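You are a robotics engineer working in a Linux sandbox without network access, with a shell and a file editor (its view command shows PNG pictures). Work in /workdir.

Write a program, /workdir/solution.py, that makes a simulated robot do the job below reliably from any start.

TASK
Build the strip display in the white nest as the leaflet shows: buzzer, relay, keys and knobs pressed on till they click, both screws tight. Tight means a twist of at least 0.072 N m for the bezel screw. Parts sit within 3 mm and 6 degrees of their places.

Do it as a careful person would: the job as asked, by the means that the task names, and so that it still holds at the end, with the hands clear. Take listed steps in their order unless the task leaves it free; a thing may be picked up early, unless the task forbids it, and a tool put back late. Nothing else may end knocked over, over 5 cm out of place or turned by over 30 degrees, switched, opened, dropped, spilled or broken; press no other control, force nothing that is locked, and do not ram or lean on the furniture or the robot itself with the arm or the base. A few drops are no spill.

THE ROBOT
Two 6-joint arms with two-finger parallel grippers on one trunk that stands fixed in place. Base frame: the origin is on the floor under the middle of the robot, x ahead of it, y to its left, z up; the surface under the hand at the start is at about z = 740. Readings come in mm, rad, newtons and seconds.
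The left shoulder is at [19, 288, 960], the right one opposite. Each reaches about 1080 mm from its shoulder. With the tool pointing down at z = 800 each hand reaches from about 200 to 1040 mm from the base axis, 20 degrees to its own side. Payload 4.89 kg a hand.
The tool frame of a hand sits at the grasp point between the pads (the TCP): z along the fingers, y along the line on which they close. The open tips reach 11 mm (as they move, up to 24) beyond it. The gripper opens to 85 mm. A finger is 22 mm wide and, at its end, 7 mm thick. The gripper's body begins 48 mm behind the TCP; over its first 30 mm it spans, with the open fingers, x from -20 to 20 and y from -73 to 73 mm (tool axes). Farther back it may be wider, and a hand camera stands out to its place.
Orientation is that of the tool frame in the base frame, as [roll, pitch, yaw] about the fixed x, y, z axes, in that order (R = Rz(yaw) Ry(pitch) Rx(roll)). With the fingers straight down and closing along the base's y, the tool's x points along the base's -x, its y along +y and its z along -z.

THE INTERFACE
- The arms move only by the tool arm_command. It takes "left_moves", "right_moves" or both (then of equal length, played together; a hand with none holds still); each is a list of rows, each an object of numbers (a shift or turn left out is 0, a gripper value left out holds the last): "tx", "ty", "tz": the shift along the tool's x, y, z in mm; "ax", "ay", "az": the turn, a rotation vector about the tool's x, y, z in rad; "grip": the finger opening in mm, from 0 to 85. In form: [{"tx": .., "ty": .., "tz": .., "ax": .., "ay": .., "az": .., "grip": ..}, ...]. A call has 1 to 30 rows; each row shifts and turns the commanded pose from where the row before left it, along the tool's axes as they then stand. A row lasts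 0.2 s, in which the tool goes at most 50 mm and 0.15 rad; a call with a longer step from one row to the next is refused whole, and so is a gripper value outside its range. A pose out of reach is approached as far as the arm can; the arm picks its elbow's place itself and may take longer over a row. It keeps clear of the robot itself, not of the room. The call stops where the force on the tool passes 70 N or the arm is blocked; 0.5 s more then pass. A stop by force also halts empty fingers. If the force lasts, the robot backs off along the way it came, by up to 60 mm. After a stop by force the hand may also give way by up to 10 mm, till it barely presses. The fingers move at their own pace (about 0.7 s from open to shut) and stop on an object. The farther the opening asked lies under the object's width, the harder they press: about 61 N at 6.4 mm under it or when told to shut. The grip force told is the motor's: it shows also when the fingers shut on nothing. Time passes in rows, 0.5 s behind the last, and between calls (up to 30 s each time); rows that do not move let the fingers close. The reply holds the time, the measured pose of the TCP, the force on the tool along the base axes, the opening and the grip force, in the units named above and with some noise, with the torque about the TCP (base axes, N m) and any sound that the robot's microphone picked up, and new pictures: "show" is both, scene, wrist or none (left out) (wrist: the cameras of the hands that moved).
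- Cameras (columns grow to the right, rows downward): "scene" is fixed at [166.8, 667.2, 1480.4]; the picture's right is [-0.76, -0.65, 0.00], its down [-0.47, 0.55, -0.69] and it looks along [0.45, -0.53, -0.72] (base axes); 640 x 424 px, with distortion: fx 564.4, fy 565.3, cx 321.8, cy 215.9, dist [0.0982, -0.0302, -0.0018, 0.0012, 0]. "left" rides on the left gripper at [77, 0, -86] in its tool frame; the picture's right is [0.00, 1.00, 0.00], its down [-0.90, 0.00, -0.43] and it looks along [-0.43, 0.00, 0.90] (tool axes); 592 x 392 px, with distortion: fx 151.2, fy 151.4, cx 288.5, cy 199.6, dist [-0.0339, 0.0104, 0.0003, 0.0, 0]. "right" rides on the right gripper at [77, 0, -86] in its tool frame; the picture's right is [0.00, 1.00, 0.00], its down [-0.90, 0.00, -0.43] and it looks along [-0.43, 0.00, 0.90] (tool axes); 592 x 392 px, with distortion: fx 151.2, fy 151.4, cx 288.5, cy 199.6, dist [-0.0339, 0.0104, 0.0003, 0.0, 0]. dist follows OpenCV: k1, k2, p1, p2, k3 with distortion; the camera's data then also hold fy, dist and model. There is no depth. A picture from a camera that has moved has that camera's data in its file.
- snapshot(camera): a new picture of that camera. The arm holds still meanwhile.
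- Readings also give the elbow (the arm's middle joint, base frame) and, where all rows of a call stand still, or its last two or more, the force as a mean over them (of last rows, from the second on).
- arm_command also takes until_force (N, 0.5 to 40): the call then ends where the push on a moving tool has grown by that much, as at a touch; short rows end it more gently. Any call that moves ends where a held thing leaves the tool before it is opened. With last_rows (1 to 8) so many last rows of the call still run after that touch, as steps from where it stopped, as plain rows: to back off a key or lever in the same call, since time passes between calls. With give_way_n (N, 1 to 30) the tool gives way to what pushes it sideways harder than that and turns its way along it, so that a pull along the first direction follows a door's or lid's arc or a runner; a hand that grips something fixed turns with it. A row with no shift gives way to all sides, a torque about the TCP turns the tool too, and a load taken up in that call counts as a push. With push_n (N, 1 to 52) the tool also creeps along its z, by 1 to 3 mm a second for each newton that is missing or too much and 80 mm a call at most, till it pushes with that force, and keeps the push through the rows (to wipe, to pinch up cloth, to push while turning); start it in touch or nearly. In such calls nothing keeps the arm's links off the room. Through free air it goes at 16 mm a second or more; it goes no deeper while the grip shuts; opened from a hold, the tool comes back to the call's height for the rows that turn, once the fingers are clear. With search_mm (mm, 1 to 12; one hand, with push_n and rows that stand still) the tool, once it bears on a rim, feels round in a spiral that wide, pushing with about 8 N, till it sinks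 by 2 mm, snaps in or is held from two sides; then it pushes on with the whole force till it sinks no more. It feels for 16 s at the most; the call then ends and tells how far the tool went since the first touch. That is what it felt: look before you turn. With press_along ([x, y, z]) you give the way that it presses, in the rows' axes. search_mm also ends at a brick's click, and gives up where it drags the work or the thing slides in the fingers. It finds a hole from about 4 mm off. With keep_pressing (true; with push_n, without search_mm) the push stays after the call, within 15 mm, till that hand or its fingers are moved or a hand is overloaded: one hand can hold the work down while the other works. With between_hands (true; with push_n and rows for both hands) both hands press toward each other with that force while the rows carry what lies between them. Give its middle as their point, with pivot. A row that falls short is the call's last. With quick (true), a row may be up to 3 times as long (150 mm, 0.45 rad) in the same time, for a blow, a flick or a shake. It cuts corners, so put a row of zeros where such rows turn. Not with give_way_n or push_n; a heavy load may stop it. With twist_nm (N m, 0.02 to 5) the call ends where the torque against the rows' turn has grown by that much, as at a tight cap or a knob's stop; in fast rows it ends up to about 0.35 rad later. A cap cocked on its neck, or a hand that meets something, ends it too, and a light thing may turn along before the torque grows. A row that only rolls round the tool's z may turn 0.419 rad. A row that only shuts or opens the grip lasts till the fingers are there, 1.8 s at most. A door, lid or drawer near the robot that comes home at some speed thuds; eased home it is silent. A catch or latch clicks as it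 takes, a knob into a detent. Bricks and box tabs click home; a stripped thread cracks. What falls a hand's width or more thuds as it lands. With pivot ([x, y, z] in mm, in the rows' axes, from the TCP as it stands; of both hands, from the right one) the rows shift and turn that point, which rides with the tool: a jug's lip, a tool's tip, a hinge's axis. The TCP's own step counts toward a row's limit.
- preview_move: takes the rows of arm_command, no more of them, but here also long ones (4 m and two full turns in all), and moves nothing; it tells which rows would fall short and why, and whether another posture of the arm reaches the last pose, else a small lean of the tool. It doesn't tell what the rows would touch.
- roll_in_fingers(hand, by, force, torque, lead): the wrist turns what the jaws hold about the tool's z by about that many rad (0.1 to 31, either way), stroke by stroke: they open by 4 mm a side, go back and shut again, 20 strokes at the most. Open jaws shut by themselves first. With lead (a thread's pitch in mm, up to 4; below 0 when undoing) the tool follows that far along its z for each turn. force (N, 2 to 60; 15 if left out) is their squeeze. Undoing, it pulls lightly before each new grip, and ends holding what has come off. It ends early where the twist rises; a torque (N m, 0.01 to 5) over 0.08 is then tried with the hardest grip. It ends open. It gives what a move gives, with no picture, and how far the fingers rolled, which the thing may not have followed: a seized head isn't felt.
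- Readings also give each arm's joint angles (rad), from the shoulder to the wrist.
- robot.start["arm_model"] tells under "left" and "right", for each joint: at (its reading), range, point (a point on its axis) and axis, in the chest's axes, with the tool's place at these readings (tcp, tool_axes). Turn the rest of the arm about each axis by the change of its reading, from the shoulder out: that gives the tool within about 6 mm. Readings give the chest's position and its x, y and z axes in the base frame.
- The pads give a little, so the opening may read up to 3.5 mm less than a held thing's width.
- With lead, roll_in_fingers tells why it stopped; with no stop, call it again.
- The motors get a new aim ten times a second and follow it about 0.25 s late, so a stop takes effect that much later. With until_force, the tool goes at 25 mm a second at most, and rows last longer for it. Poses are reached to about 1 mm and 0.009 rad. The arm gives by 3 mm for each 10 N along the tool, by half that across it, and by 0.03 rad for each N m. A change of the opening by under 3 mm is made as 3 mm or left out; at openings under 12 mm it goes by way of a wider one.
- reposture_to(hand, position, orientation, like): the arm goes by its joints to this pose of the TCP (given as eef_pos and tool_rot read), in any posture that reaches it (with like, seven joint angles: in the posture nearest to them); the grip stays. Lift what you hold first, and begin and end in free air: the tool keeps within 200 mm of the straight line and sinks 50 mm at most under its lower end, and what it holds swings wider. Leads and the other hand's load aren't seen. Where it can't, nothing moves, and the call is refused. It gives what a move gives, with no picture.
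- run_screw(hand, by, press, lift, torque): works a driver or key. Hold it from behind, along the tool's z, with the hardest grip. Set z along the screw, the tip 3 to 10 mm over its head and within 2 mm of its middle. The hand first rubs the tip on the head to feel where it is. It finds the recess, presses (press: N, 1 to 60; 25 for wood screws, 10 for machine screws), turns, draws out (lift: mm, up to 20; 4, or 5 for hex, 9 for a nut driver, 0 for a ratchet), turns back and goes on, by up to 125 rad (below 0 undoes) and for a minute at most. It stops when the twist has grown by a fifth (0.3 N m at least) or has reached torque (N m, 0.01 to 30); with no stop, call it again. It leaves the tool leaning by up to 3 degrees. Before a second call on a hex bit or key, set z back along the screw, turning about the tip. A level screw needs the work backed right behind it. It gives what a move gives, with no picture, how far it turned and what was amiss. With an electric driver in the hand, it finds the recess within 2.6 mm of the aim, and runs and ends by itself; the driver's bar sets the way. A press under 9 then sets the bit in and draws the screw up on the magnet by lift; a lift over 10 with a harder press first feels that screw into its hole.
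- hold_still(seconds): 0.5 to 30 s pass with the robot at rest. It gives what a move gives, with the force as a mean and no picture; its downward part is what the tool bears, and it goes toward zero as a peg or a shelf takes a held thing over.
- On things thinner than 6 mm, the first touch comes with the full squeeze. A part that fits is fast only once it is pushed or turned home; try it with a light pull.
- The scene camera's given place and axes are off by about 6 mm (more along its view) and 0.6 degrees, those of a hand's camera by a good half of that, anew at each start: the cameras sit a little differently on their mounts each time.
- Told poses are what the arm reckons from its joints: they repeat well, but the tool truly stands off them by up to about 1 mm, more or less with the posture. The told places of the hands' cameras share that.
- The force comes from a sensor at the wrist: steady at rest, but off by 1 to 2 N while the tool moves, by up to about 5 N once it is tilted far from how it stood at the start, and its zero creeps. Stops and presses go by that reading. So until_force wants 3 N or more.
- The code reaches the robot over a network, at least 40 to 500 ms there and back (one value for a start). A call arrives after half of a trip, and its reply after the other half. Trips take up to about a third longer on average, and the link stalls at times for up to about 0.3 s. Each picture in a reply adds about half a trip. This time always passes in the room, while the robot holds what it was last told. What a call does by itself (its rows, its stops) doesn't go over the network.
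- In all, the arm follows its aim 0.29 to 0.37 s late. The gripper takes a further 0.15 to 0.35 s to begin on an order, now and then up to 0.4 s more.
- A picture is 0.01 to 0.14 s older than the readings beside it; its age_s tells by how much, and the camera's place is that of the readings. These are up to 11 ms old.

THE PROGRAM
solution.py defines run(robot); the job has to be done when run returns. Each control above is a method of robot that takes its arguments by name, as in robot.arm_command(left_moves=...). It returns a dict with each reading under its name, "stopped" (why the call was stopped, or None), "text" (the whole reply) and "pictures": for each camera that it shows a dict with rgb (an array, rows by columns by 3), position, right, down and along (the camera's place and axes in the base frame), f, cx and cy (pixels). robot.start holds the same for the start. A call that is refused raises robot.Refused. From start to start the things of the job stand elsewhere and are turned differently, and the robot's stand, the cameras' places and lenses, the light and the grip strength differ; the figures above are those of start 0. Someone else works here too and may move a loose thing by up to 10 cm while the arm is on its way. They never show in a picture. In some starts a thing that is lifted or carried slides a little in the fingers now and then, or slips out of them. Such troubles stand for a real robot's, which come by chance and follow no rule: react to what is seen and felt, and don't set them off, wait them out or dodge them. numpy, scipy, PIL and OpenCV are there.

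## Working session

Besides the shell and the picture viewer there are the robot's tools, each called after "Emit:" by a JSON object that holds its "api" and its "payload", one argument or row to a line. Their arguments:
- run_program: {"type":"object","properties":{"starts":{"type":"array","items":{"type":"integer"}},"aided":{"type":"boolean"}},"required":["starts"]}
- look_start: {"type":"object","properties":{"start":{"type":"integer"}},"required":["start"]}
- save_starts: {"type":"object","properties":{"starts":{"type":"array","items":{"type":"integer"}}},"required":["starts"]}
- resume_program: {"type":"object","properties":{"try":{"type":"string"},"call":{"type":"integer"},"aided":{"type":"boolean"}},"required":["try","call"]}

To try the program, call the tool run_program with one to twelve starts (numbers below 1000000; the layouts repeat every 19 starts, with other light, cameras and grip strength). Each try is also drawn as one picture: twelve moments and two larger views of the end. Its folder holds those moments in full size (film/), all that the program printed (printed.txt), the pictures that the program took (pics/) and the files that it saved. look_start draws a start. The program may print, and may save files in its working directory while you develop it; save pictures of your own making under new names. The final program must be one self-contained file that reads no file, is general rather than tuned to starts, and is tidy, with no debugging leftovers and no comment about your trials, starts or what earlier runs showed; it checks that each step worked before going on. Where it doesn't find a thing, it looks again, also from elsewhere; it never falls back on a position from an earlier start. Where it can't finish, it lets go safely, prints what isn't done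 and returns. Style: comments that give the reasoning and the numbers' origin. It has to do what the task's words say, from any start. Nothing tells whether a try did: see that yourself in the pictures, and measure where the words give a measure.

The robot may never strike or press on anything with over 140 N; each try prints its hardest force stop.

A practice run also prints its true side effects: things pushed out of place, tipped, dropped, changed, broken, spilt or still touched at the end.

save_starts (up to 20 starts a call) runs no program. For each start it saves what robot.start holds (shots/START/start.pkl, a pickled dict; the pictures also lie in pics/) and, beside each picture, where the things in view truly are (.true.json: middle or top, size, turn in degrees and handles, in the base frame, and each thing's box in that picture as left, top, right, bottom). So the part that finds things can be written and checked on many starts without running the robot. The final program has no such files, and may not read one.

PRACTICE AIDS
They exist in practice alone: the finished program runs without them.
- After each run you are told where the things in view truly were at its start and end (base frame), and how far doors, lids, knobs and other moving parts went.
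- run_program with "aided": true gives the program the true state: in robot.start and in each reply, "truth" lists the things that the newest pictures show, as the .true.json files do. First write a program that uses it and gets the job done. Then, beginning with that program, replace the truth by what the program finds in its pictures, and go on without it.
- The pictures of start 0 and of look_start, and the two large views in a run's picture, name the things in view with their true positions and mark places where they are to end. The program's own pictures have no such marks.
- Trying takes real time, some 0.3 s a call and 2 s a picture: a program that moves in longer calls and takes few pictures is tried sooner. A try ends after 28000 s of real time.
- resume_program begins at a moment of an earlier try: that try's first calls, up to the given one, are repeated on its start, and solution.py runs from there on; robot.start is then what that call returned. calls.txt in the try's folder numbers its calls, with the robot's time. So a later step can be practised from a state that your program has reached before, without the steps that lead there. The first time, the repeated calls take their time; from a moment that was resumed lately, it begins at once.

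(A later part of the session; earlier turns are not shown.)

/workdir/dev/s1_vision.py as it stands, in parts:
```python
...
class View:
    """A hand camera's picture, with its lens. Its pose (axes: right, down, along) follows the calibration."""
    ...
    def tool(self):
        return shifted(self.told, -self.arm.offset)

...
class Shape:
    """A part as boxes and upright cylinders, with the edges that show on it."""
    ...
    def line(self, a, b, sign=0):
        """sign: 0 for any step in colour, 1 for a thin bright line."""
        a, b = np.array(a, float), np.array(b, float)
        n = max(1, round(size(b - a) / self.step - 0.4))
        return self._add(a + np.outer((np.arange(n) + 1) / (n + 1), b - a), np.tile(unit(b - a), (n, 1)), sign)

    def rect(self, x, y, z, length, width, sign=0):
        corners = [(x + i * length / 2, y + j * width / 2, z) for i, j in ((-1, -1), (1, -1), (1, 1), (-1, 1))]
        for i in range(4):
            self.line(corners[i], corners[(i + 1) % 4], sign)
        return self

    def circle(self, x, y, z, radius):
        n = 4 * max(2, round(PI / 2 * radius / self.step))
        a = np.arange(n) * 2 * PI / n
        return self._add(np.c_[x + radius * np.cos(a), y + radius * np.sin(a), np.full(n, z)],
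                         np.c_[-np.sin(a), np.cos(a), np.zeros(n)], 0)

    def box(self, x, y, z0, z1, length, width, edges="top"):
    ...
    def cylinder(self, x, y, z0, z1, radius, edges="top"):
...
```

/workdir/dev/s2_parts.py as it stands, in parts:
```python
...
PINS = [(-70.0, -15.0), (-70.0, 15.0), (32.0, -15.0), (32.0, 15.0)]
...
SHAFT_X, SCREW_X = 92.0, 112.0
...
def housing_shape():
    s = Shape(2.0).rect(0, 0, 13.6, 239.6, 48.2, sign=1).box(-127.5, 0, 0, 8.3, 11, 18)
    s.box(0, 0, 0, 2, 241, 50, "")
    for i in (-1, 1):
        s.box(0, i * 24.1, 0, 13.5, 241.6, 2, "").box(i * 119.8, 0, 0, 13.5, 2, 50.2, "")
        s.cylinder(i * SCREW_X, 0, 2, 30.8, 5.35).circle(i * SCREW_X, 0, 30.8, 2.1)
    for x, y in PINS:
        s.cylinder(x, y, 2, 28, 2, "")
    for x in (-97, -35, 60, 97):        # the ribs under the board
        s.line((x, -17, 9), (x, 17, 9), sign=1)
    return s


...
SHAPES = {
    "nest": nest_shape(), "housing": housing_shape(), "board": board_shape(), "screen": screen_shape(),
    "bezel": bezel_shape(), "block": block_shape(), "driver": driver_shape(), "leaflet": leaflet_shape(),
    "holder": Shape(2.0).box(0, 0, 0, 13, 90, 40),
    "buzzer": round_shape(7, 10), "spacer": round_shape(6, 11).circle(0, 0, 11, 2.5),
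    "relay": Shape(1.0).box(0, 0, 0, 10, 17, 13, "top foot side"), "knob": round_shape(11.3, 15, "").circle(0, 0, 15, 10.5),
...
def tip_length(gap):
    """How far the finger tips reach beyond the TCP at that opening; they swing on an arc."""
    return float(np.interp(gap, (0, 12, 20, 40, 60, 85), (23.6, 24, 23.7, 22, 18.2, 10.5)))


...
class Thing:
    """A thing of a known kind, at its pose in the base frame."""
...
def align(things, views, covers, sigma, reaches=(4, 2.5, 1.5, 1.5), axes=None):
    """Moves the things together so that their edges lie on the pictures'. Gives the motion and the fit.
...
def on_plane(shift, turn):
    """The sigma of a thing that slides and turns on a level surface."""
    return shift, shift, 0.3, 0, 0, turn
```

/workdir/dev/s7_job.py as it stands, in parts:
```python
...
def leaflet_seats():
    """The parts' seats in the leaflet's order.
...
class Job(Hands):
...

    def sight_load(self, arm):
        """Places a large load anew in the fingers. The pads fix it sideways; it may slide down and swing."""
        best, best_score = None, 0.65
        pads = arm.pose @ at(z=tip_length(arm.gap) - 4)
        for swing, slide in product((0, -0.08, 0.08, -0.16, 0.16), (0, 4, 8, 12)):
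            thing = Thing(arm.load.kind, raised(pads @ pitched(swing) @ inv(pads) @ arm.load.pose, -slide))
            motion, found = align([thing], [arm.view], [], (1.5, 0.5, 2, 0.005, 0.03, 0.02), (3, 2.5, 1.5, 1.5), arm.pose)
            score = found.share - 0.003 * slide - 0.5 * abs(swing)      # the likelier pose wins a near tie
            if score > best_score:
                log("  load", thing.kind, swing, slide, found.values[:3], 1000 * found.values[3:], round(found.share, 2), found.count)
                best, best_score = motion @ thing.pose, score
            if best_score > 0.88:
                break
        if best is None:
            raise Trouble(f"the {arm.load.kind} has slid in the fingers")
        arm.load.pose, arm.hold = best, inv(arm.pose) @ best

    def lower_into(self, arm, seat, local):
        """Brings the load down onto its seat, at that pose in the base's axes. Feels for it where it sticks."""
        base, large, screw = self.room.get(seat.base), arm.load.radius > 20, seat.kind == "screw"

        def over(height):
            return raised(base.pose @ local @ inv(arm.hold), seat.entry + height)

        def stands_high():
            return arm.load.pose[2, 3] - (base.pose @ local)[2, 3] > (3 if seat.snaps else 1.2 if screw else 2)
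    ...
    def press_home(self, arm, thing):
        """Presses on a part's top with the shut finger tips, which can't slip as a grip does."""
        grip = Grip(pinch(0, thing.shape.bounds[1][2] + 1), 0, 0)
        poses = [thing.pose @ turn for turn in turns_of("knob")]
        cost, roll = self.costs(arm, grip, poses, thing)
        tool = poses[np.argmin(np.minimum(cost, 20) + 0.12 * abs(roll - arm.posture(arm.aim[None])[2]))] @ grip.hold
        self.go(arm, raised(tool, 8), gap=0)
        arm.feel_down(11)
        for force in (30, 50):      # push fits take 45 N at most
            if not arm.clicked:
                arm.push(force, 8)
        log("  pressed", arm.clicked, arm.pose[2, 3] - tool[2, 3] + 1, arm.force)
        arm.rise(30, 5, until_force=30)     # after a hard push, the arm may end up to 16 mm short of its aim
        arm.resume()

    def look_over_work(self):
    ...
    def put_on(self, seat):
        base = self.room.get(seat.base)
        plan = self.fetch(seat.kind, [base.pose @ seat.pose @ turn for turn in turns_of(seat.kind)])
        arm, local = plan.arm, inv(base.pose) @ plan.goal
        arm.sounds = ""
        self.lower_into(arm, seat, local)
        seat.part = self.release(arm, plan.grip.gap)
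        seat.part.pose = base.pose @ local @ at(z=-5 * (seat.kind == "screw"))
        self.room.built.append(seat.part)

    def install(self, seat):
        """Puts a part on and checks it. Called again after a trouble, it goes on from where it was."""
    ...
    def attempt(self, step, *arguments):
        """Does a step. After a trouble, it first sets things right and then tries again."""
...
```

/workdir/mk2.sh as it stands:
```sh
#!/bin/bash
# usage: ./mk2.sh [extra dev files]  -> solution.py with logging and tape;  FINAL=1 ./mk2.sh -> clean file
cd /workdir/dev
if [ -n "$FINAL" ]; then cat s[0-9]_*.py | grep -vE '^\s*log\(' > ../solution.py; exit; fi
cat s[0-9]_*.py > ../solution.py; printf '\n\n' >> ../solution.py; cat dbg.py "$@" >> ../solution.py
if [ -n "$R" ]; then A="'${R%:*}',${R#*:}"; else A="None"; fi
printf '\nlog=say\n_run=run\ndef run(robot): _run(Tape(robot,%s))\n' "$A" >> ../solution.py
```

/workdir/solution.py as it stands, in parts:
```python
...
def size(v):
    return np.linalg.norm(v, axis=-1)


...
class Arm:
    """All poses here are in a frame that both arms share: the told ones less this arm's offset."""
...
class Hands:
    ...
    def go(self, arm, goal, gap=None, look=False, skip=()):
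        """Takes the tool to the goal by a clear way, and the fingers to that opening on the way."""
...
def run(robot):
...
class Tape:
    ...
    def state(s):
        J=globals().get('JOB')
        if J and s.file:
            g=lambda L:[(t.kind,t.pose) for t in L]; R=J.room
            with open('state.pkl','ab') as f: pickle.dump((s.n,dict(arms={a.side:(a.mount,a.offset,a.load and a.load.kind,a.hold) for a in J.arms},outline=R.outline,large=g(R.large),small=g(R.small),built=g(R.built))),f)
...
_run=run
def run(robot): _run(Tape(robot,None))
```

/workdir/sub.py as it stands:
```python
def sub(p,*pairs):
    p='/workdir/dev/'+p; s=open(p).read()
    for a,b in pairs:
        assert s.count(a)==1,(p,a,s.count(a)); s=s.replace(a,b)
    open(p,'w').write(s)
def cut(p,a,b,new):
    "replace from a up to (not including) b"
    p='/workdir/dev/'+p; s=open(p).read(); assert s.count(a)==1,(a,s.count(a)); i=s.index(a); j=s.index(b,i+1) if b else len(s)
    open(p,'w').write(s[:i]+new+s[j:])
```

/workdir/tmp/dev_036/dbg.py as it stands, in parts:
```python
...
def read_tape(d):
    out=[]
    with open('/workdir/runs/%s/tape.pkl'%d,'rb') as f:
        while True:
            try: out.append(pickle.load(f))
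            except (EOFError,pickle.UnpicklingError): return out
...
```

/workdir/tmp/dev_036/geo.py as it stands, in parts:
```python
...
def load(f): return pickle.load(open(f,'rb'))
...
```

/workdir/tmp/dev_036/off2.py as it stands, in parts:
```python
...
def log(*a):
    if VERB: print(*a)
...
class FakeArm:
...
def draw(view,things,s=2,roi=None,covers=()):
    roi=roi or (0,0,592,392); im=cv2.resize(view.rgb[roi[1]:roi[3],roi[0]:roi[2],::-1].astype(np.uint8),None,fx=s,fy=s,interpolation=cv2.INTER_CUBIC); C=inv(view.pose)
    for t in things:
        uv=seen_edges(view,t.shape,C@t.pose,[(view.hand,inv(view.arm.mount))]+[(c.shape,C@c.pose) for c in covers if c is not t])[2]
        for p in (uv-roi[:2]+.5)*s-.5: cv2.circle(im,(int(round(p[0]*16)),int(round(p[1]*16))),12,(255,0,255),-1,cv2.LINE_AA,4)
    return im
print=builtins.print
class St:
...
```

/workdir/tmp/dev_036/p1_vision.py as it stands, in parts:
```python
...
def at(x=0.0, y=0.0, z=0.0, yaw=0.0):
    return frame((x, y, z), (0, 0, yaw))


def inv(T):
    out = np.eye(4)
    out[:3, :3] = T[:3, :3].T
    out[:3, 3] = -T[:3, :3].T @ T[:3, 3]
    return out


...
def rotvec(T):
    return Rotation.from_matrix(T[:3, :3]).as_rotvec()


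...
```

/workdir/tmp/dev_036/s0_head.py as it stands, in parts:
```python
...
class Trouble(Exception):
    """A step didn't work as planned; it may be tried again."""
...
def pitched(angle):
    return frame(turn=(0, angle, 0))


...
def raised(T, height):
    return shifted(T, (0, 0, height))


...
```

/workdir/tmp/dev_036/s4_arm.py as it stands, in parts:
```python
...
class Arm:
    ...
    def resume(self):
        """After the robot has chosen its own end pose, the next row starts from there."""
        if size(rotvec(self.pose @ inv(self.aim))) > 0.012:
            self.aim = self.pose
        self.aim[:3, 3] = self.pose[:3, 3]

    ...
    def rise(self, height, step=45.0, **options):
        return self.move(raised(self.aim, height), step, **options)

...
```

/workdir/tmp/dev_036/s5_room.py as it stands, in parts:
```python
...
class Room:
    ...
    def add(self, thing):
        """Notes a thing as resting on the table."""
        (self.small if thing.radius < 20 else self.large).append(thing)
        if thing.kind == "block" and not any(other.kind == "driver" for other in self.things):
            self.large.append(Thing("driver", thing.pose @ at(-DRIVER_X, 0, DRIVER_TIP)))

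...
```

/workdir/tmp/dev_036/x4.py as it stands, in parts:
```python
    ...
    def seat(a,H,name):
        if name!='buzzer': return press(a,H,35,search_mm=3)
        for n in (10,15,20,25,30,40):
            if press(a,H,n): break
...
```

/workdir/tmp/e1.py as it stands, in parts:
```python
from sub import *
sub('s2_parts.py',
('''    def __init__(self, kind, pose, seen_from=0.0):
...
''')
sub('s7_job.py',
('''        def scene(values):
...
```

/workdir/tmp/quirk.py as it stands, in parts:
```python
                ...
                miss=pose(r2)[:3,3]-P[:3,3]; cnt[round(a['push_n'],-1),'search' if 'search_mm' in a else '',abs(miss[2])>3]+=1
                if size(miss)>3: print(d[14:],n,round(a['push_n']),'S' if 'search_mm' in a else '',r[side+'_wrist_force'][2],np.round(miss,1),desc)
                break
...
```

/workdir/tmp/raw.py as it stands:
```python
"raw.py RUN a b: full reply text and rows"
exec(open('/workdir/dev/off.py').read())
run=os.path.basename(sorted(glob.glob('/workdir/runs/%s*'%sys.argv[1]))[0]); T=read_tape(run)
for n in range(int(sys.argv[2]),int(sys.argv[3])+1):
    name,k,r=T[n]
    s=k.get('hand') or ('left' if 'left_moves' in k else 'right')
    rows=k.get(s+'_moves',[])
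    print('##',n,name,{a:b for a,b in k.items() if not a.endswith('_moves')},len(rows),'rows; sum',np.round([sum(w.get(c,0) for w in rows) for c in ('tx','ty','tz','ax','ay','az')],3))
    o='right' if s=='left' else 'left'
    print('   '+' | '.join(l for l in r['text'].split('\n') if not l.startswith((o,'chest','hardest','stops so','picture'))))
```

```bash
cd /workdir; sed -i 's/if size(miss)>3: print/if a["push_n"]>15 and ("row 1" in desc or "stop" not in desc): print/' tmp/quirk.py; python3 tmp/quirk.py | cut -c1-170; python3 tmp/raw.py 036_start35 364 365 | cut -c1-400 | grep -v -E '^(left|chest)'
```

```text
034_start22 96 50  49.7 [-0.2 -0.1 -0.8]  [4 rows uf stop:row 1  F4 dz0.8] [3 rows F-0 dz15.2]
034_start26 89 50  50.7 [ -1.7   4.3 -24.3]  [4 rows uf stop:row 1  F5 dz0.4] [3 rows F3 dz0.0] [20 rows F-0 dz295.4]
034_start32 107 50  49.8 [ -1.2   1.8 -15.2]  [4 rows uf stop:row 1  F4 dz0.5] [3 rows F-1 dz0.9] [19 rows F-1 dz298.1]
035_start42 90 50  51.3 [ 0.4 -0.1 -1.2]  [4 rows uf stop:row 1  F3 dz0.9] [6 rows uf F-0 dz28.8]
036_start35 364 35  32.9 [ -2.2  -2.5 -16.9]  [5 rows uf stop:row 1  F1 dz-0.1] [1 rows F0 dz-1.3] [13 rows F0 dz-0.4]
[((10, '', np.False_), 1), ((10, '', np.True_), 1), ((10, 'search', np.False_), 43), ((10, 'search', np.True_), 1), ((20.0, '', np.False_), 28), ((30, '', np.False_), 60)
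## 364 arm_command {'push_n': 34.8, 'press_along': [0.09073670169525637, 0.15501248893208244, 1.000068987240654]} 5 rows; sum [0. 0. 0. 0. 0. 0.]
   clock: 923.5 | right_eef_pos: [635.7, 142.2, 813.3] | right_tool_rot: [-3.131, 0.007, -1.316] | right_wrist_force: [-2.2, 1.1, 32.9] | right_mean force: [-1.3, 1.34, 24.97] | right_moment: [-0.13, 0.14, -0.01] | right_finger_gap: 22.9 | right_gripper_force: 46.4 | right_joint angles: [0.604, 0.913, 0.0, 1.098, 2.021, 1.567, -1.222] | right_elbow: [333.0, -222.9, 1220.1] | right joints allow a t
## 365 arm_command {'until_force': 5} 5 rows; sum [-0.58 -1.   -5.99  0.    0.    0.  ]
   clock: 924.1 | right_eef_pos: [635.7, 142.1, 813.2] | right_tool_rot: [-3.131, 0.007, -1.316] | right_wrist_force: [0.2, 0.0, 1.3] | right_moment: [-0.08, 0.09, -0.02] | right_finger_gap: 22.9 | right_gripper_force: 46.5 | right_joint angles: [0.606, 0.911, 0.0, 1.1, 2.023, 1.567, -1.22] | right_elbow: [332.1, -223.0, 1220.9] | right joints allow a turn about the tool's z of: [4.189, -1.745] | 
```

```bash
cd /workdir; python3 - <<'E'
from sub import *
sub('s7_job.py',("""        arm.rise(30, 5, until_force=30)     # after a hard push, the arm may end up to 16 mm short of its aim
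        arm.resume()
""","""        arm.withdraw()
"""),
("""        self.room.built.append(seat.part)
""","""        self.room.built.append(seat.part)
        arm.withdraw()
"""))
s=open('dev/s4_arm.py').read().rstrip('\n')+'''

    def withdraw(self):
        """Rises from what it has pushed. The push may have left the aim up to 25 mm below the tool."""
        self.rise(30, 5, until_force=30)
        self.resume()


'''
open('dev/s4_arm.py','w').write(s)
E
./lg 036_start60 246 270 150 | grep -v '   see'; rm -f tmp/o.png; python3 tmp/pics.py 036_start60:254:130,40,460,300:2.5 036_start60:255:130,40,460,300:2.5
```

```text
#247 gap 42.9 43 [ 0.5 -0.3 1.4]
#249 work [ 0.56 -0.23 -0.34] 1.5 0.97 303
#249 load screen 0 0 [-0.33 0.16 -0.79] [ 0.78 -2.98 1.16] 0.99 286
#250 load screen 0 0 [ 0.04 0.02 -0.09] [ 0.17 -1.09 -0.27] 1.0 286
#250 work [ 0.13 -0.57 0.19] 1.8 0.83 183
#252 at [0.26 0.87 0.19] [-1.1 -0.7 2.6]
#255 inspect screen [0.4 0.4 1.53] [53.88 12.18 10.88] 0.66 632
#255 Again, since the screen doesn't sit as it should.
#258 fallen 5 [586.77 -82.02 781.62] [0.06 0. ] 0.91 0.91 937
#258 fallen 20 [586.78 -82.03 781.64] [ 0.06 -0. ] 0.93 0.93 936
#258 fallen 35 [586.78 -82.03 781.64] [ 0.06 -0. ] 0.93 0.93 936
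#259 find screen [ 0.02 -0.11] 1.0
#259 plan screen ('right', 0.0, (3.2))
#260 take screen [ 0.06 -0.22] 0.96
#263 gap 42.9 43 [-0.3 -0.1 0.3]
#265 work [-0.02 0.09 0.39] -3.6 0.93 336
#265 load screen 0 0 [-0.07 0.06 0.14] [ 1.2 2.33 -3.16] 0.99 287
#266 load screen 0 0 [ 0. 0.02 -0.13] [ 0.69 -1.12 0.29] 0.99 287
#266 work [ 0.58 -0.47 0.03] 0.4 0.89 188
#268 at [-0.24 -0.03 0.16] [-0.1 -1.1 3.1]
```

View /workdir/tmp/o.png

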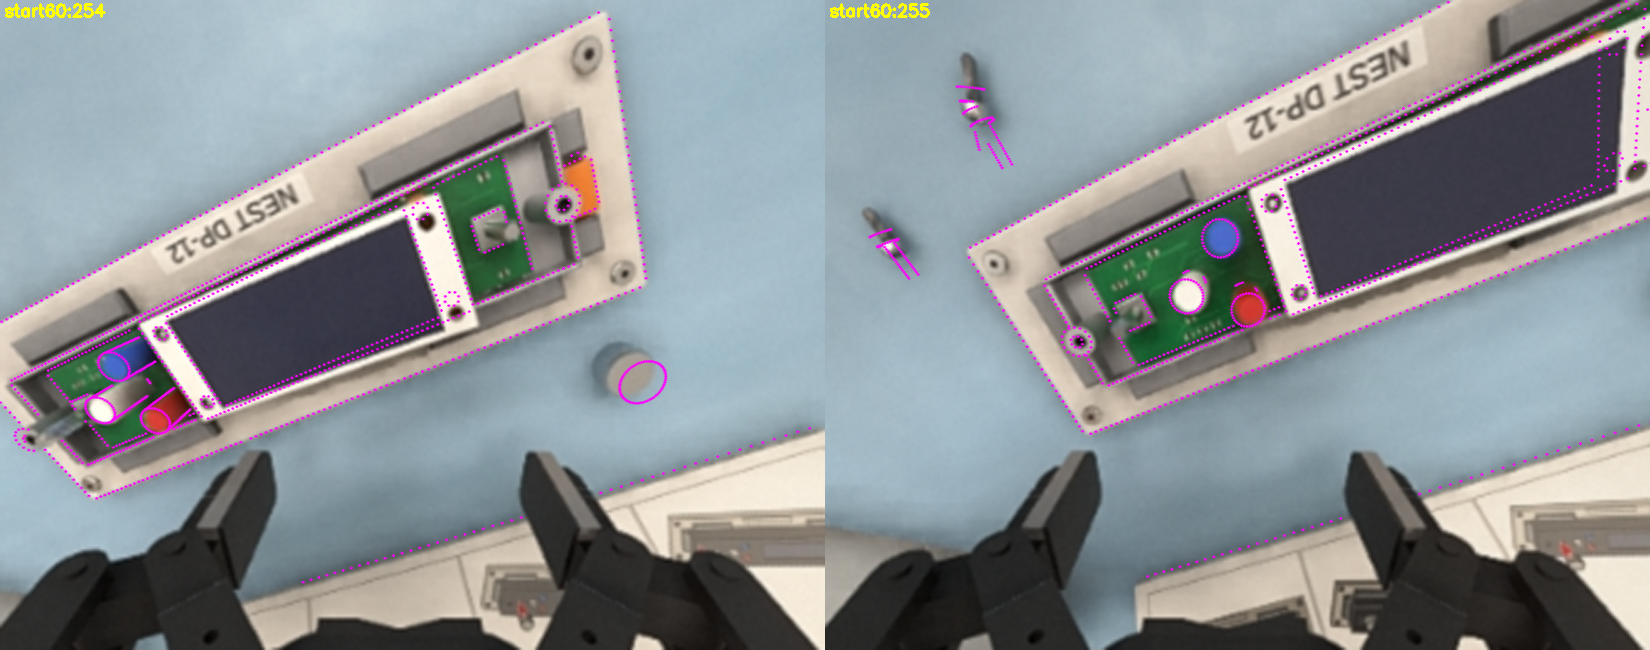

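```bash
cd /workdir; R=036_start50:53 ./mk2.sh; python3 - <<'E'
exec(open('/workdir/dev/off2.py').read())
print([ (n,e[0],list(e[1])) for n,e in enumerate(read_tape('036_start50'))][41:46])
E
```

```text
[(41, 'arm_command', ['left_moves']), (42, 'arm_command', ['left_moves', 'until_force']), (43, 'arm_command', ['left_moves']), (44, 'arm_command', ['left_moves', 'show']), (45, 'arm_command', ['left_moves', 'show'])]
```

```bash
cd /workdir; cat > dev/xnw.py <<'E'
_wd=Arm.withdraw
Arm.withdraw=lambda s: _wd(s) if TAPE.n>TAPE.upto else None
E
R=036_start50:53 ./mk2.sh xnw.py; cat > tmp/replay.py <<'E'
"offline replay of the tape prefix with solution.py"
import sys,os,re
src=open('/workdir/solution.py').read(); src=src[:src.rindex('def run(robot)')]
exec(compile(src,'solution.py','exec'))
T=Tape(None,sys.argv[1],int(sys.argv[2]),write=False)
try: _run(T)
except TapeEnd: pass
E
python3 tmp/replay.py 036_start50 53 | grep -v '   see' | cut -c1-170 | tail -22
```

```text
#39   load housing 0 4 [-0.85  0.06 -3.83] [-0.6  -1.15  2.75] 0.87 289
#39   load housing 0.08 0 [ 1.96  0.02 -1.36] [ -0.55 -85.9    2.92] 0.91 286
#40   load housing 0 0 [-0.02  0.01 -0.08] [ 0.82 -0.73  0.07] 0.92 286
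#40   work [-0.08  0.   -0.04] 2.0 0.98 115
#42   at [1.56 0.1  0.87] [-0.4  0.3  2. ]
#44 Again, since the arm fell short of its aim.
#45 TAPE MISMATCH 45 arm_command ['left_moves'] arm_command ['left_moves', 'show']
#45 Again, since the arm fell short of its aim.
#46 TAPE MISMATCH 46 arm_command ['left_moves'] arm_command ['left_moves', 'show']
#46 Again, since the arm fell short of its aim.
#47 TAPE MISMATCH 47 arm_command ['left_moves'] arm_command ['left_moves', 'show']
#47 Again, since the arm fell short of its aim.
#48 Again, since the arm fell short of its aim.
#49 TAPE MISMATCH 49 arm_command ['left_moves'] arm_command ['left_moves', 'until_force']
#49 Again, since the arm fell short of its aim.
#50 Again, since the arm fell short of its aim.
#51 Again, since the arm fell short of its aim.
#52 TAPE MISMATCH 52 arm_command ['left_moves'] arm_command ['left_moves', 'show']
#52 Again, since the arm fell short of its aim.
#53 TAPE MISMATCH 53 arm_command ['left_moves'] arm_command ['left_moves', 'show']
#53 Again, since stopped in row 7 (left hand): the held thing left the tool; the commanded pose is now the measured one.
#53 Stopped, since it went wrong ten times. Not done: the housing at 0, 0 mm from the strip's middle, and the 17 steps after it.
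```

```bash
cd /workdir; cat > tmp/hl.py <<'E'
exec(open('/workdir/dev/off2.py').read())
import re
ims=[]
s=St('036_start50',39); v=s.view
for dx in (0,1.5):
    th=Thing('housing',v.tool@at(dx)@s.hold)
    m,f=align([th],[v],[],(1.5,0.5,2,0.005,0.03,0.02),(3,2.5,1.5,1.5),v.tool); th.pose=m@th.pose; print(f.values,f.share)
    ims.append(draw(v,[th],4,(200,0,400,260)))
cv2.imwrite('/workdir/tmp/o.png',np.hstack(ims))
E
rm -f tmp/o.png; python3 tmp/hl.py
```

```text
[ 0.16  0.05  0.06 -0.   -0.    0.  ] 0.8379310344827586
[ 0.11  0.05 -0.63 -0.   -0.01  0.  ] 0.9125874125874126
```

View /workdir/tmp/o.png

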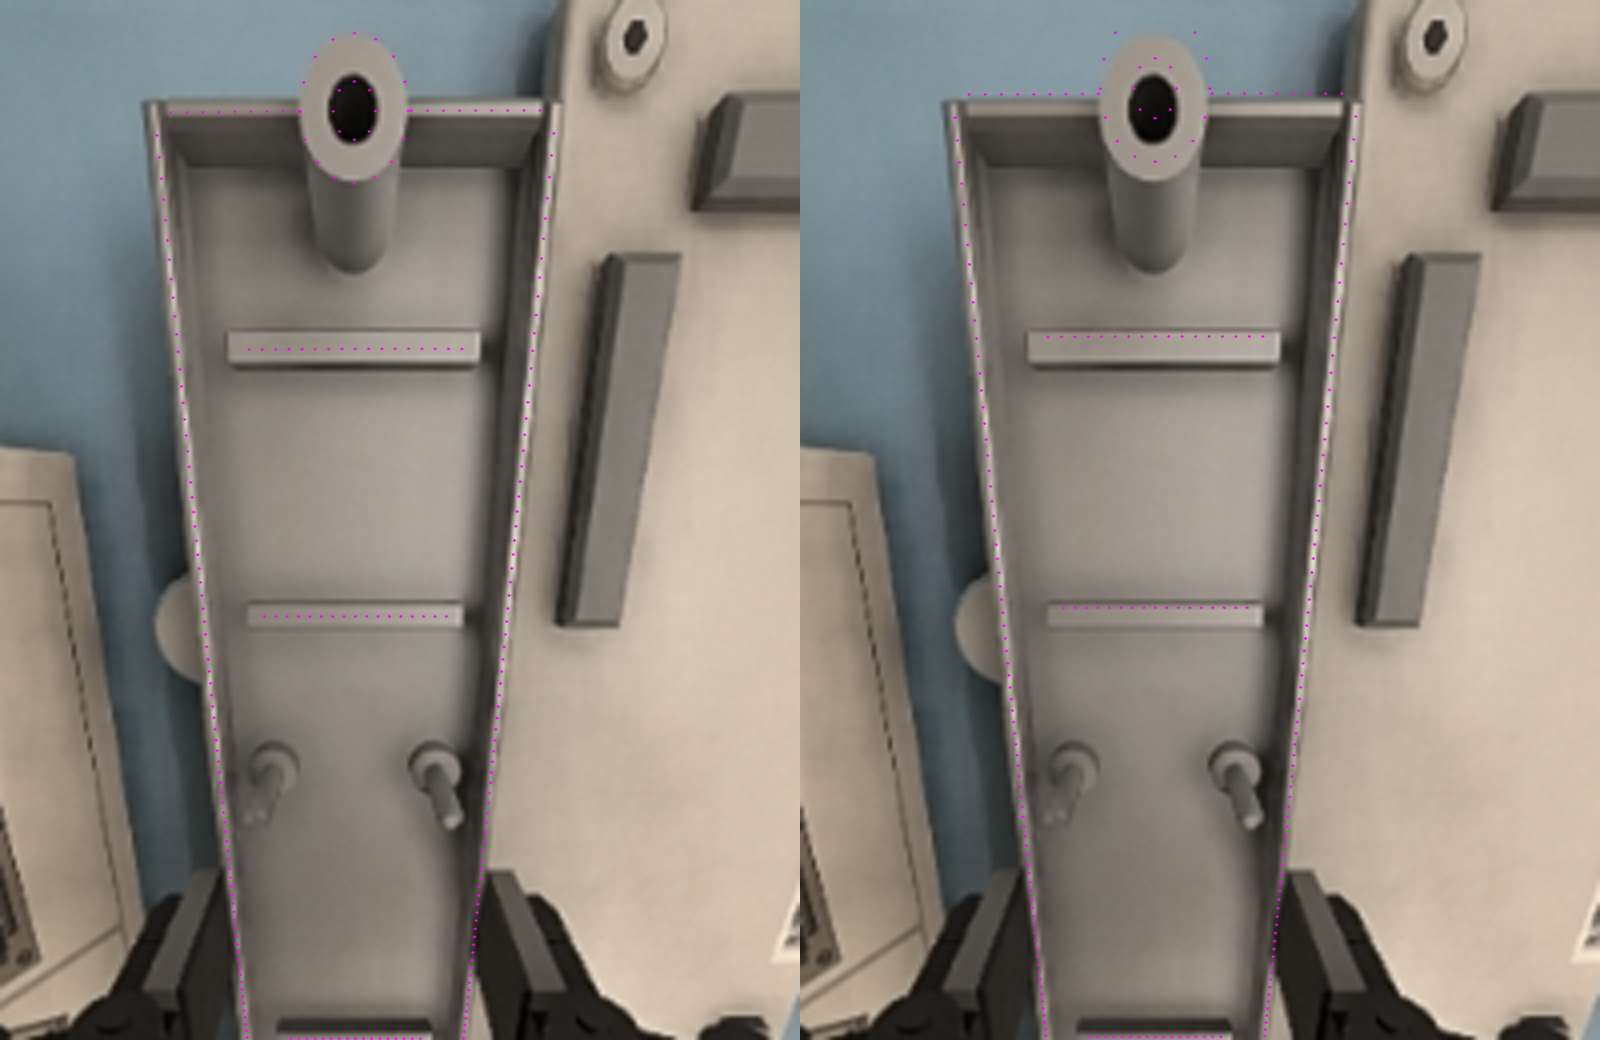

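```bash
cd /workdir; cat > tmp/hl2.py <<'E'
exec(open('/workdir/dev/off2.py').read())
import re,collections
VERB=False
def hs(w):
    s = Shape(2.0).rect(0, 0, 13.6, 239.6, 48.2, sign=1).box(-127.5, 0, 0, 8.3, 11, 18)
    s.box(0, 0, 0, 2, 241, 50, "")
    for i in (-1, 1):
        s.box(0, i * 24.1, 0, 13.5, 241.6, 2, "").box(i * 119.8, 0, 0, 13.5, 2, 50.2, "")
        s.cylinder(i * SCREW_X, 0, 2, 30.8, 5.35).circle(i * SCREW_X, 0, 30.8, 2.1)
    for x, y in PINS: s.cylinder(x, y, 2, 28, 2, "")
    for x in (-97, -35, 60, 97):
        if w==0: s.line((x, -17, 9), (x, 17, 9), sign=1)
        elif w>0:
            for i in (-1,1): s.line((x+i*w/2, -17, 9), (x+i*w/2, 17, 9))
    return s
P=[]
if not os.path.exists('/workdir/tmp/hl.pkl'):
  for d in sorted(glob.glob('/workdir/runs/03[56]_start*')):
    run=os.path.basename(d); L=open(d+'/log.txt').read().split('\n'); done=set()
    for l in L:
        m=re.match(r'#(\d+) +(take|load|find) housing',l)
        if m and m[1] not in done:
            done.add(m[1]); n=int(m[1]); s=St(run,n); v=s.view
            if m[2]=='load' and any(p[0]==run and p[2]=='load' for p in P): continue
            t=s.load if m[2]=='load' else next((t for t in s.large if t.kind=='housing'),None)
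            if t: P.append((run,n,m[2],dict(rgb=v.rgb.astype(np.uint8),focal=v.focal,centre=v.centre,dist=v.dist,told=v.told,side=v.arm.side,mount=v.arm.mount,offset=v.arm.offset,gap=50 if s.load else 70),t.pose))
    St.cache.clear()
  pickle.dump(P,open('/workdir/tmp/hl.pkl','wb'))
P=pickle.load(open('/workdir/tmp/hl.pkl','rb'))
def mk(d):
    a=FakeArm(d['side']); a.mount,a.offset=d['mount']@at(z=-.25),d['offset']
    return View(dict(rgb=d['rgb'],f=d['focal'][0],fy=d['focal'][1],cx=d['centre'][0]+.5,cy=d['centre'][1]+.5,dist=d['dist']),a,d['told'],d['gap'])
for w in (0,-1,3.6,4,4.4):
    SHAPES['housing']=hs(w); R=collections.defaultdict(list)
    for run,n,kind,d,pose in P:
        v=mk(d); r=[]
        for dx in (0,-1.5,1.5):
            th=Thing('housing',pose@at(dx))
            m,f=align([th],[v],[],(1.5,0.5,2,0.005,0.03,0.02),(3,2.5,1.5,1.5),v.tool) if kind=='load' else align([th],[v],[],on_plane(2,.03))
            r.append(((inv(pose)@m@th.pose)[0,3]*np.sign(v.tool[:3,0]@pose[:3,0]),f.share))
        R[kind].append(r)
    print('w',w)
    for k,r in R.items():
        r=np.array(r); best=r[np.arange(len(r)),r[:,:,1].argmax(1)]
        print('  ',k,len(r),'share %.2f min %.2f'%(r[:,0,1].mean(),r[:,0,1].min()),'x %.2f +- %.2f'%(r[:,0,0].mean(),r[:,0,0].std()),'diverge',(abs(r[:,1:,0]-r[:,:1,0])>.5).sum(),'false best',(abs(best[:,0]-r[:,0,0])>.5).sum())
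E
python3 tmp/hl2.py
```

```text
w 0
   find 16 share 0.93 min 0.87 x -0.15 +- 0.54 diverge 4 false best 3
   take 16 share 0.90 min 0.86 x 0.05 +- 0.39 diverge 1 false best 1
   load 16 share 0.86 min 0.73 x 0.31 +- 0.30 diverge 25 false best 10
w -1
   find 16 share 0.98 min 0.96 x 0.14 +- 0.37 diverge 0 false best 0
   take 16 share 0.97 min 0.92 x -0.01 +- 0.38 diverge 5 false best 0
   load 16 share 0.94 min 0.85 x 0.13 +- 0.28 diverge 20 false best 0
w 3.6
   find 16 share 0.98 min 0.97 x 0.10 +- 0.38 diverge 4 false best 0
   take 16 share 0.97 min 0.90 x 0.04 +- 0.38 diverge 1 false best 0
   load 16 share 0.95 min 0.88 x 0.20 +- 0.28 diverge 2 false best 0
w 4
   find 16 share 0.98 min 0.95 x 0.10 +- 0.36 diverge 3 false best 0
   take 16 share 0.95 min 0.88 x -0.02 +- 0.37 diverge 0 false best 0
   load 16 share 0.91 min 0.81 x 0.17 +- 0.26 diverge 7 false best 4
w 4.4
   find 16 share 0.95 min 0.91 x 0.11 +- 0.31 diverge 5 false best 0
   take 16 share 0.93 min 0.80 x -0.12 +- 0.38 diverge 2 false best 0
   load 16 share 0.90 min 0.78 x -0.00 +- 0.28 diverge 14 false best 10
```

```bash
cd /workdir; sed -i 's/for w in (0,-1,3.6,4,4.4)/for w in (2.8,3.2,3.4)/' tmp/hl2.py; python3 tmp/hl2.py
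```

```text
w 2.8
   find 16 share 0.98 min 0.93 x 0.07 +- 0.43 diverge 4 false best 0
   take 16 share 0.96 min 0.89 x 0.07 +- 0.38 diverge 4 false best 0
   load 16 share 0.95 min 0.88 x 0.22 +- 0.25 diverge 17 false best 0
w 3.2
   find 16 share 0.98 min 0.97 x 0.07 +- 0.42 diverge 4 false best 0
   take 16 share 0.97 min 0.91 x 0.08 +- 0.38 diverge 1 false best 0
   load 16 share 0.95 min 0.88 x 0.22 +- 0.26 diverge 8 false best 0
w 3.4
   find 16 share 0.98 min 0.97 x 0.08 +- 0.40 diverge 4 false best 0
   take 16 share 0.97 min 0.91 x 0.06 +- 0.38 diverge 1 false best 0
   load 16 share 0.95 min 0.88 x 0.22 +- 0.27 diverge 4 false best 0
```

```bash
cd /workdir; python3 - <<'E'
from sub import *
sub('s2_parts.py',("""    for x in (-97, -35, 60, 97):        # the ribs under the board
        s.line((x, -17, 9), (x, 17, 9), sign=1)
""","""    for x, side in product((-97, -35, 60, 97), (-1.75, 1.75)):      # the ribs under the board
        s.line((x + side, -17, 9), (x + side, 17, 9))
"""))
cut('s7_job.py','    def sight_load(self, arm):','    def lower_into(self','''    def sight_load(self, arm):
        """Places a large load anew in the fingers. The pads fix it sideways; it may slide down and swing."""
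        best, best_score = None, 0.65
        pads = arm.pose @ at(z=tip_length(arm.gap) - 4)
        for swing, slide in product((0, -0.08, 0.08, -0.16, 0.16), (0, 4, 8, 12)):
            thing = Thing(arm.load.kind, raised(pads @ pitched(swing) @ inv(pads) @ arm.load.pose, -slide))
            motion, found = align([thing], [arm.view], [], (1.5, 0.5, 2, 0.005, 0.03, 0.02), (3, 2.5, 1.5, 1.5), arm.pose)
            # Of two poses that fit about as well, the one that has moved less between the pads is the likelier.
            moved = inv(pads) @ motion @ thing.pose @ inv(arm.load.pose) @ pads
            score = found.share - 0.02 * abs(moved[0, 3]) - 0.003 * abs(moved[2, 3]) - 0.5 * abs(moved[0, 2])
            if score > best_score:
                log("  load", thing.kind, swing, slide, moved[:3, 3], 1000 * rotvec(moved), round(found.share, 2), found.count)
                best, best_score = motion @ thing.pose, score
            if best_score > 0.88:
                break
        if best is None:
            raise Trouble(f"the {arm.load.kind} has slid in the fingers")
        arm.load.pose, arm.hold = best, inv(arm.pose) @ best

''')
E
cat > tmp/sl.py <<'E'
"re-run sight_load on all recorded load pictures"
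exec(open('/workdir/dev/off2.py').read())
import re
VERB=False
for d in sorted(sum((glob.glob('/workdir/runs/'+a) for a in sys.argv[1:]),[])):
    run=os.path.basename(d); L=open(d+'/log.txt').read().split('\n'); done=set(); out=[]; last=None
    for l in L:
        m=re.match(r'#(\d+) +load (housing|board|screen|bezel)',l)
        if m and m[1] not in done:
            done.add(m[1]); n=int(m[1])
            if last==(m[2],n-1): continue
            last=(m[2],n); s=St(run,n); v=s.view
            class A: pose=v.tool; gap={'housing':50,'board':16,'screen':43,'bezel':58}[m[2]]; load=s.load; view=v
            rec=[]; log=lambda *a: rec.append(a)
            try: Job.sight_load(None,A); r=rec[-1]; out.append('%s %.1f %.1f sw%.0f %.2f%s'%(m[2][:3],r[4][0],r[4][2],r[5][1],r[6],'*' if r[2] or r[3] else ''))
            except Trouble: out.append(m[2]+' FAIL')
    print(run[4:],' | '.join(out)); St.cache.clear()
E
python3 tmp/sl.py '03[456]_start*'
```

```text
start21 hou -0.0 -0.2 sw-2 0.98 | boa 0.2 0.4 sw3 0.91 | scr -0.3 -0.4 sw-1 0.90 | bez -0.0 1.1 sw10 0.95
start22 hou 0.0 -0.2 sw-4 0.99 | boa -0.0 -0.1 sw-0 0.94 | scr -0.8 0.1 sw-2 0.97 | bez -0.3 2.0 sw13 0.90
start23 hou 0.3 -0.3 sw-4 0.93 | boa 0.2 0.2 sw-2 0.94 | scr -0.2 -0.4 sw-1 0.97 | bez 0.0 0.7 sw7 0.91
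start24 hou 0.2 -0.1 sw-5 0.94 | boa -0.2 0.4 sw-1 0.91 | scr -0.1 -0.2 sw-4 0.99 | bez 0.3 1.1 sw5 0.96
start26 hou 0.4 0.1 sw-4 0.95 | boa 0.4 0.6 sw-2 0.92 | scr -0.3 -0.2 sw-10 0.97 | bez 0.1 0.9 sw5 0.93
start28 hou -0.2 -0.0 sw-4 0.92 | boa 0.1 0.3 sw-2 0.94 | scr -0.6 -0.3 sw-3 0.99 | bez -0.4 0.4 sw1 0.92
start29 housing FAIL | housing FAIL | housing FAIL | housing FAIL | housing FAIL
start32 hou -0.1 -0.2 sw-5 0.97 | boa -0.1 0.7 sw1 0.89
start30 hou 0.4 -0.1 sw-6 0.95 | boa 0.1 0.1 sw-2 0.95 | scr -0.2 -0.4 sw-6 0.97 | bez 0.2 -0.0 sw-2 0.93
start31 hou 0.5 -0.2 sw-4 0.98 | boa 0.3 0.1 sw-2 0.96
start33 hou 0.5 0.1 sw-4 0.98 | boa 0.0 0.2 sw2 0.96 | scr -0.5 0.1 sw-4 0.89 | bez -0.3 0.7 sw-4 0.94
start41 hou -0.4 -0.3 sw-5 0.94 | boa -0.2 0.0 sw-4 0.93
start42 hou -0.2 -0.3 sw-3 0.95 | boa -0.2 -0.1 sw1 0.94 | scr -0.2 -0.1 sw2 0.93 | bez -0.3 1.3 sw10 0.94
start43 hou 0.1 -0.1 sw-4 0.92 | boa -0.0 0.2 sw-1 0.90 | scr -0.3 -0.0 sw-3 0.96 | bez -0.4 0.4 sw-2 0.89*
start48 hou -0.1 -0.1 sw-1 0.94 | boa 0.0 0.2 sw4 0.97
start51 hou 0.1 0.3 sw-4 0.93 | boa -0.2 0.6 sw-3 0.86*
start34 hou -0.0 -0.1 sw-1 0.92 | boa -0.3 0.2 sw3 0.95 | scr -0.1 -0.5 sw-3 0.99 | bez -0.0 0.2 sw-0 0.92
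start35 hou 0.0 0.1 sw-3 0.87 | boa 0.4 -1.8 sw-24 0.85* | scr -0.1 -0.3 sw0 0.98 | bez 0.1 5.3 sw13 0.96
start36 hou -0.3 -0.3 sw-7 0.96 | boa -0.0 0.5 sw-1 0.89* | scr -0.5 -0.5 sw-3 0.97 | bez -0.1 0.9 sw4 0.95
start37 hou 0.2 0.6 sw-2 0.92 | boa 0.1 1.0 sw4 0.95 | scr -0.7 0.2 sw-6 0.92 | bez -0.5 1.4 sw5 0.91
start38 hou 0.3 -0.3 sw-3 0.96 | boa 0.1 0.2 sw1 0.97 | scr -0.4 -0.3 sw-3 0.96 | bez -0.0 0.6 sw0 0.94
start50 hou 0.4 -0.1 sw-6 0.96 | boa 0.2 0.3 sw-2 0.96
start60 hou 0.2 -0.2 sw-3 0.97 | boa 0.2 -0.1 sw2 0.94 | scr -0.6 -0.3 sw-4 0.97 | scr -0.4 0.7 sw0 0.99 | bez -0.3 0.5 sw6 0.94
start70 hou 0.5 -0.2 sw-4 0.97 | boa 0.2 0.2 sw-1 0.80* | scr -0.6 -0.4 sw-1 0.96 | bez 0.1 0.4 sw-2 0.90
```

```bash
cd /workdir; grep -h 'load board' runs/036_start35/log.txt runs/036_start70/log.txt | cut -c1-120; cat > tmp/sl2.py <<'E'
exec(open('/workdir/dev/off2.py').read())
ims=[]
for a in sys.argv[1:]:
    run,n,g=a.split(':'); s=St(run,int(n)); v=s.view
    class A: pose=v.tool; gap=float(g); load=s.load; view=v
    ims.append(draw(v,[s.load],3,(220,0,380,330))); Job.sight_load(None,A); ims.append(draw(v,[s.load],3,(220,0,380,330)))
cv2.imwrite('/workdir/tmp/o.png',np.hstack(ims))
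E
rm -f tmp/o.png; python3 tmp/sl2.py 036_start35:$(grep -h 'load board' runs/036_start35/log.txt | head -1 | sed -E 's/#([0-9]+).*/\1/'):16 036_start70:$(grep -h 'load board' runs/036_start70/log.txt | head -1 | sed -E 's/#([0-9]+).*/\1/'):16
```

```text
#52   load board 0 0 [ 0.2  -0.    0.72] [ 0.48 -3.91 -0.14] 0.83 257
#53   load board 0 0 [-0.1   0.09  0.06] [ 0.5   3.28 -1.31] 0.93 257
#52   load board 0 0 [0.19 0.1  0.41] [-0.55 -1.13  2.96] 0.8 263
#53   load board 0 0 [-0.01  0.08 -0.03] [ 3.48  1.22 -1.18] 0.95 264
  load board 0 0 [0.14 0.05 0.56] [ 3.55  0.79 -1.94] 0.83 255
  load board -0.16 0 [ 0.37 -0.3  -1.76] [  6.51 -24.46   1.89] 0.85 253
  load board 0 0 [0.23 0.06 0.24] [-0.52 -1.29  3.27] 0.79 262
  load board 0 4 [0.23 0.07 0.25] [-0.38 -1.13  3.18] 0.79 262
  load board -0.08 0 [0.23 0.07 0.24] [-0.39 -1.58  3.28] 0.8 262
  load board -0.08 4 [0.23 0.06 0.24] [-0.47 -1.5   3.3 ] 0.8 262
```

View /workdir/tmp/o.png

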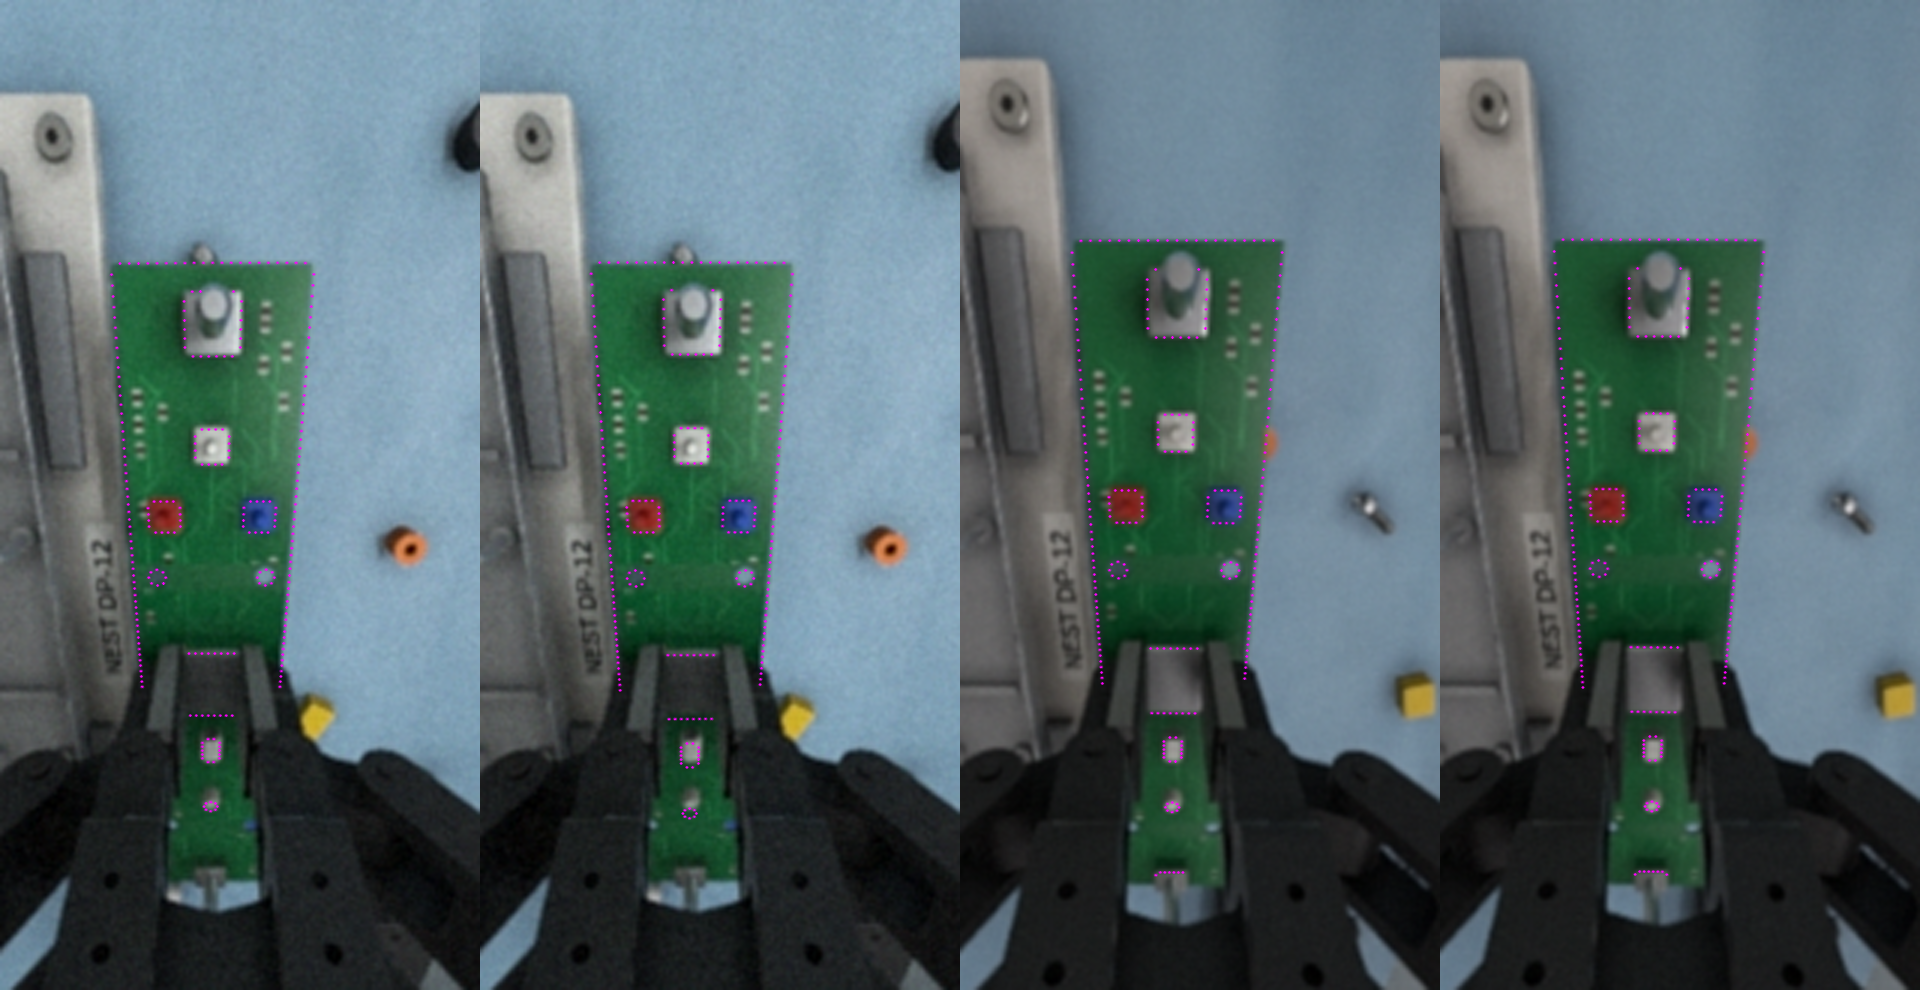

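```bash
cd /workdir; python3 - <<'E'
from sub import *
sub('s7_job.py',("        best, best_score = None, 0.65\n        pads","        best, best_score = None, 0.62\n        pads"),
("            if score > best_score:\n                log(\"  load\"","            if score > best_score + 0.03:\n                log(\"  load\""))
E
cat > dev/xres.py <<'E'
"resume without a tape: load the room from a recorded state"
def load_state(J,run,n):
    S={}
    with open('/workdir/runs/%s/state.pkl'%run,'rb') as f:
        try:
            while True: k,v=pickle.load(f); S[k]=v
        except EOFError: pass
    d=S[max(k for k in S if k<=n)]; R=J.room; R.outline=d['outline']
    R.large,R.small,R.built=([Thing(*t) for t in d[g]] for g in ('large','small','built'))
    for t in R.small: t.seen_from=300
    for a in J.arms:
        a.mount,a.offset,kind,hold=d['arms'][a.side]; a.aim=a.pose
        if kind: a.load,a.hold=Thing(kind,a.pose@hold),hold
    J.arm=max(J.arms,key=lambda a:size((a.pose-a.home)[:3,3]))
def resume(robot,src,n,lost=False,only=None):
    job,seats=Job(robot),leaflet_seats(); load_state(job,src,n)
    for seat,part in zip(seats,job.room.built[1:]): seat.part=part; seat.clicked=seat.snaps
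    todo=[s for s in seats if s.part is None]
    if lost: job.arm.lost,job.arm.load=job.arm.load,None
    steps=[(s.name,job.install,s) for s in todo]; steps.insert(max(len(steps)-2,0),("tightening",job.tighten,seats))
    for st in steps[:only]:
        log("STEP",st[0],job.arm.reply["clock"]); job.attempt(*st[1:])
    job.attempt(lambda: job.go(job.arm, job.arm.home, gap=85))
E
cat > dev/x50.py <<'E'
def run(robot): resume(robot,'036_start50',53,lost=True,only=2)
E
./mk2.sh xres.py x50.py; tail -5 solution.py
```

```text
def run(robot): resume(robot,'036_start50',53,lost=True,only=2)

log=say
_run=run
def run(robot): _run(Tape(robot,None))
```

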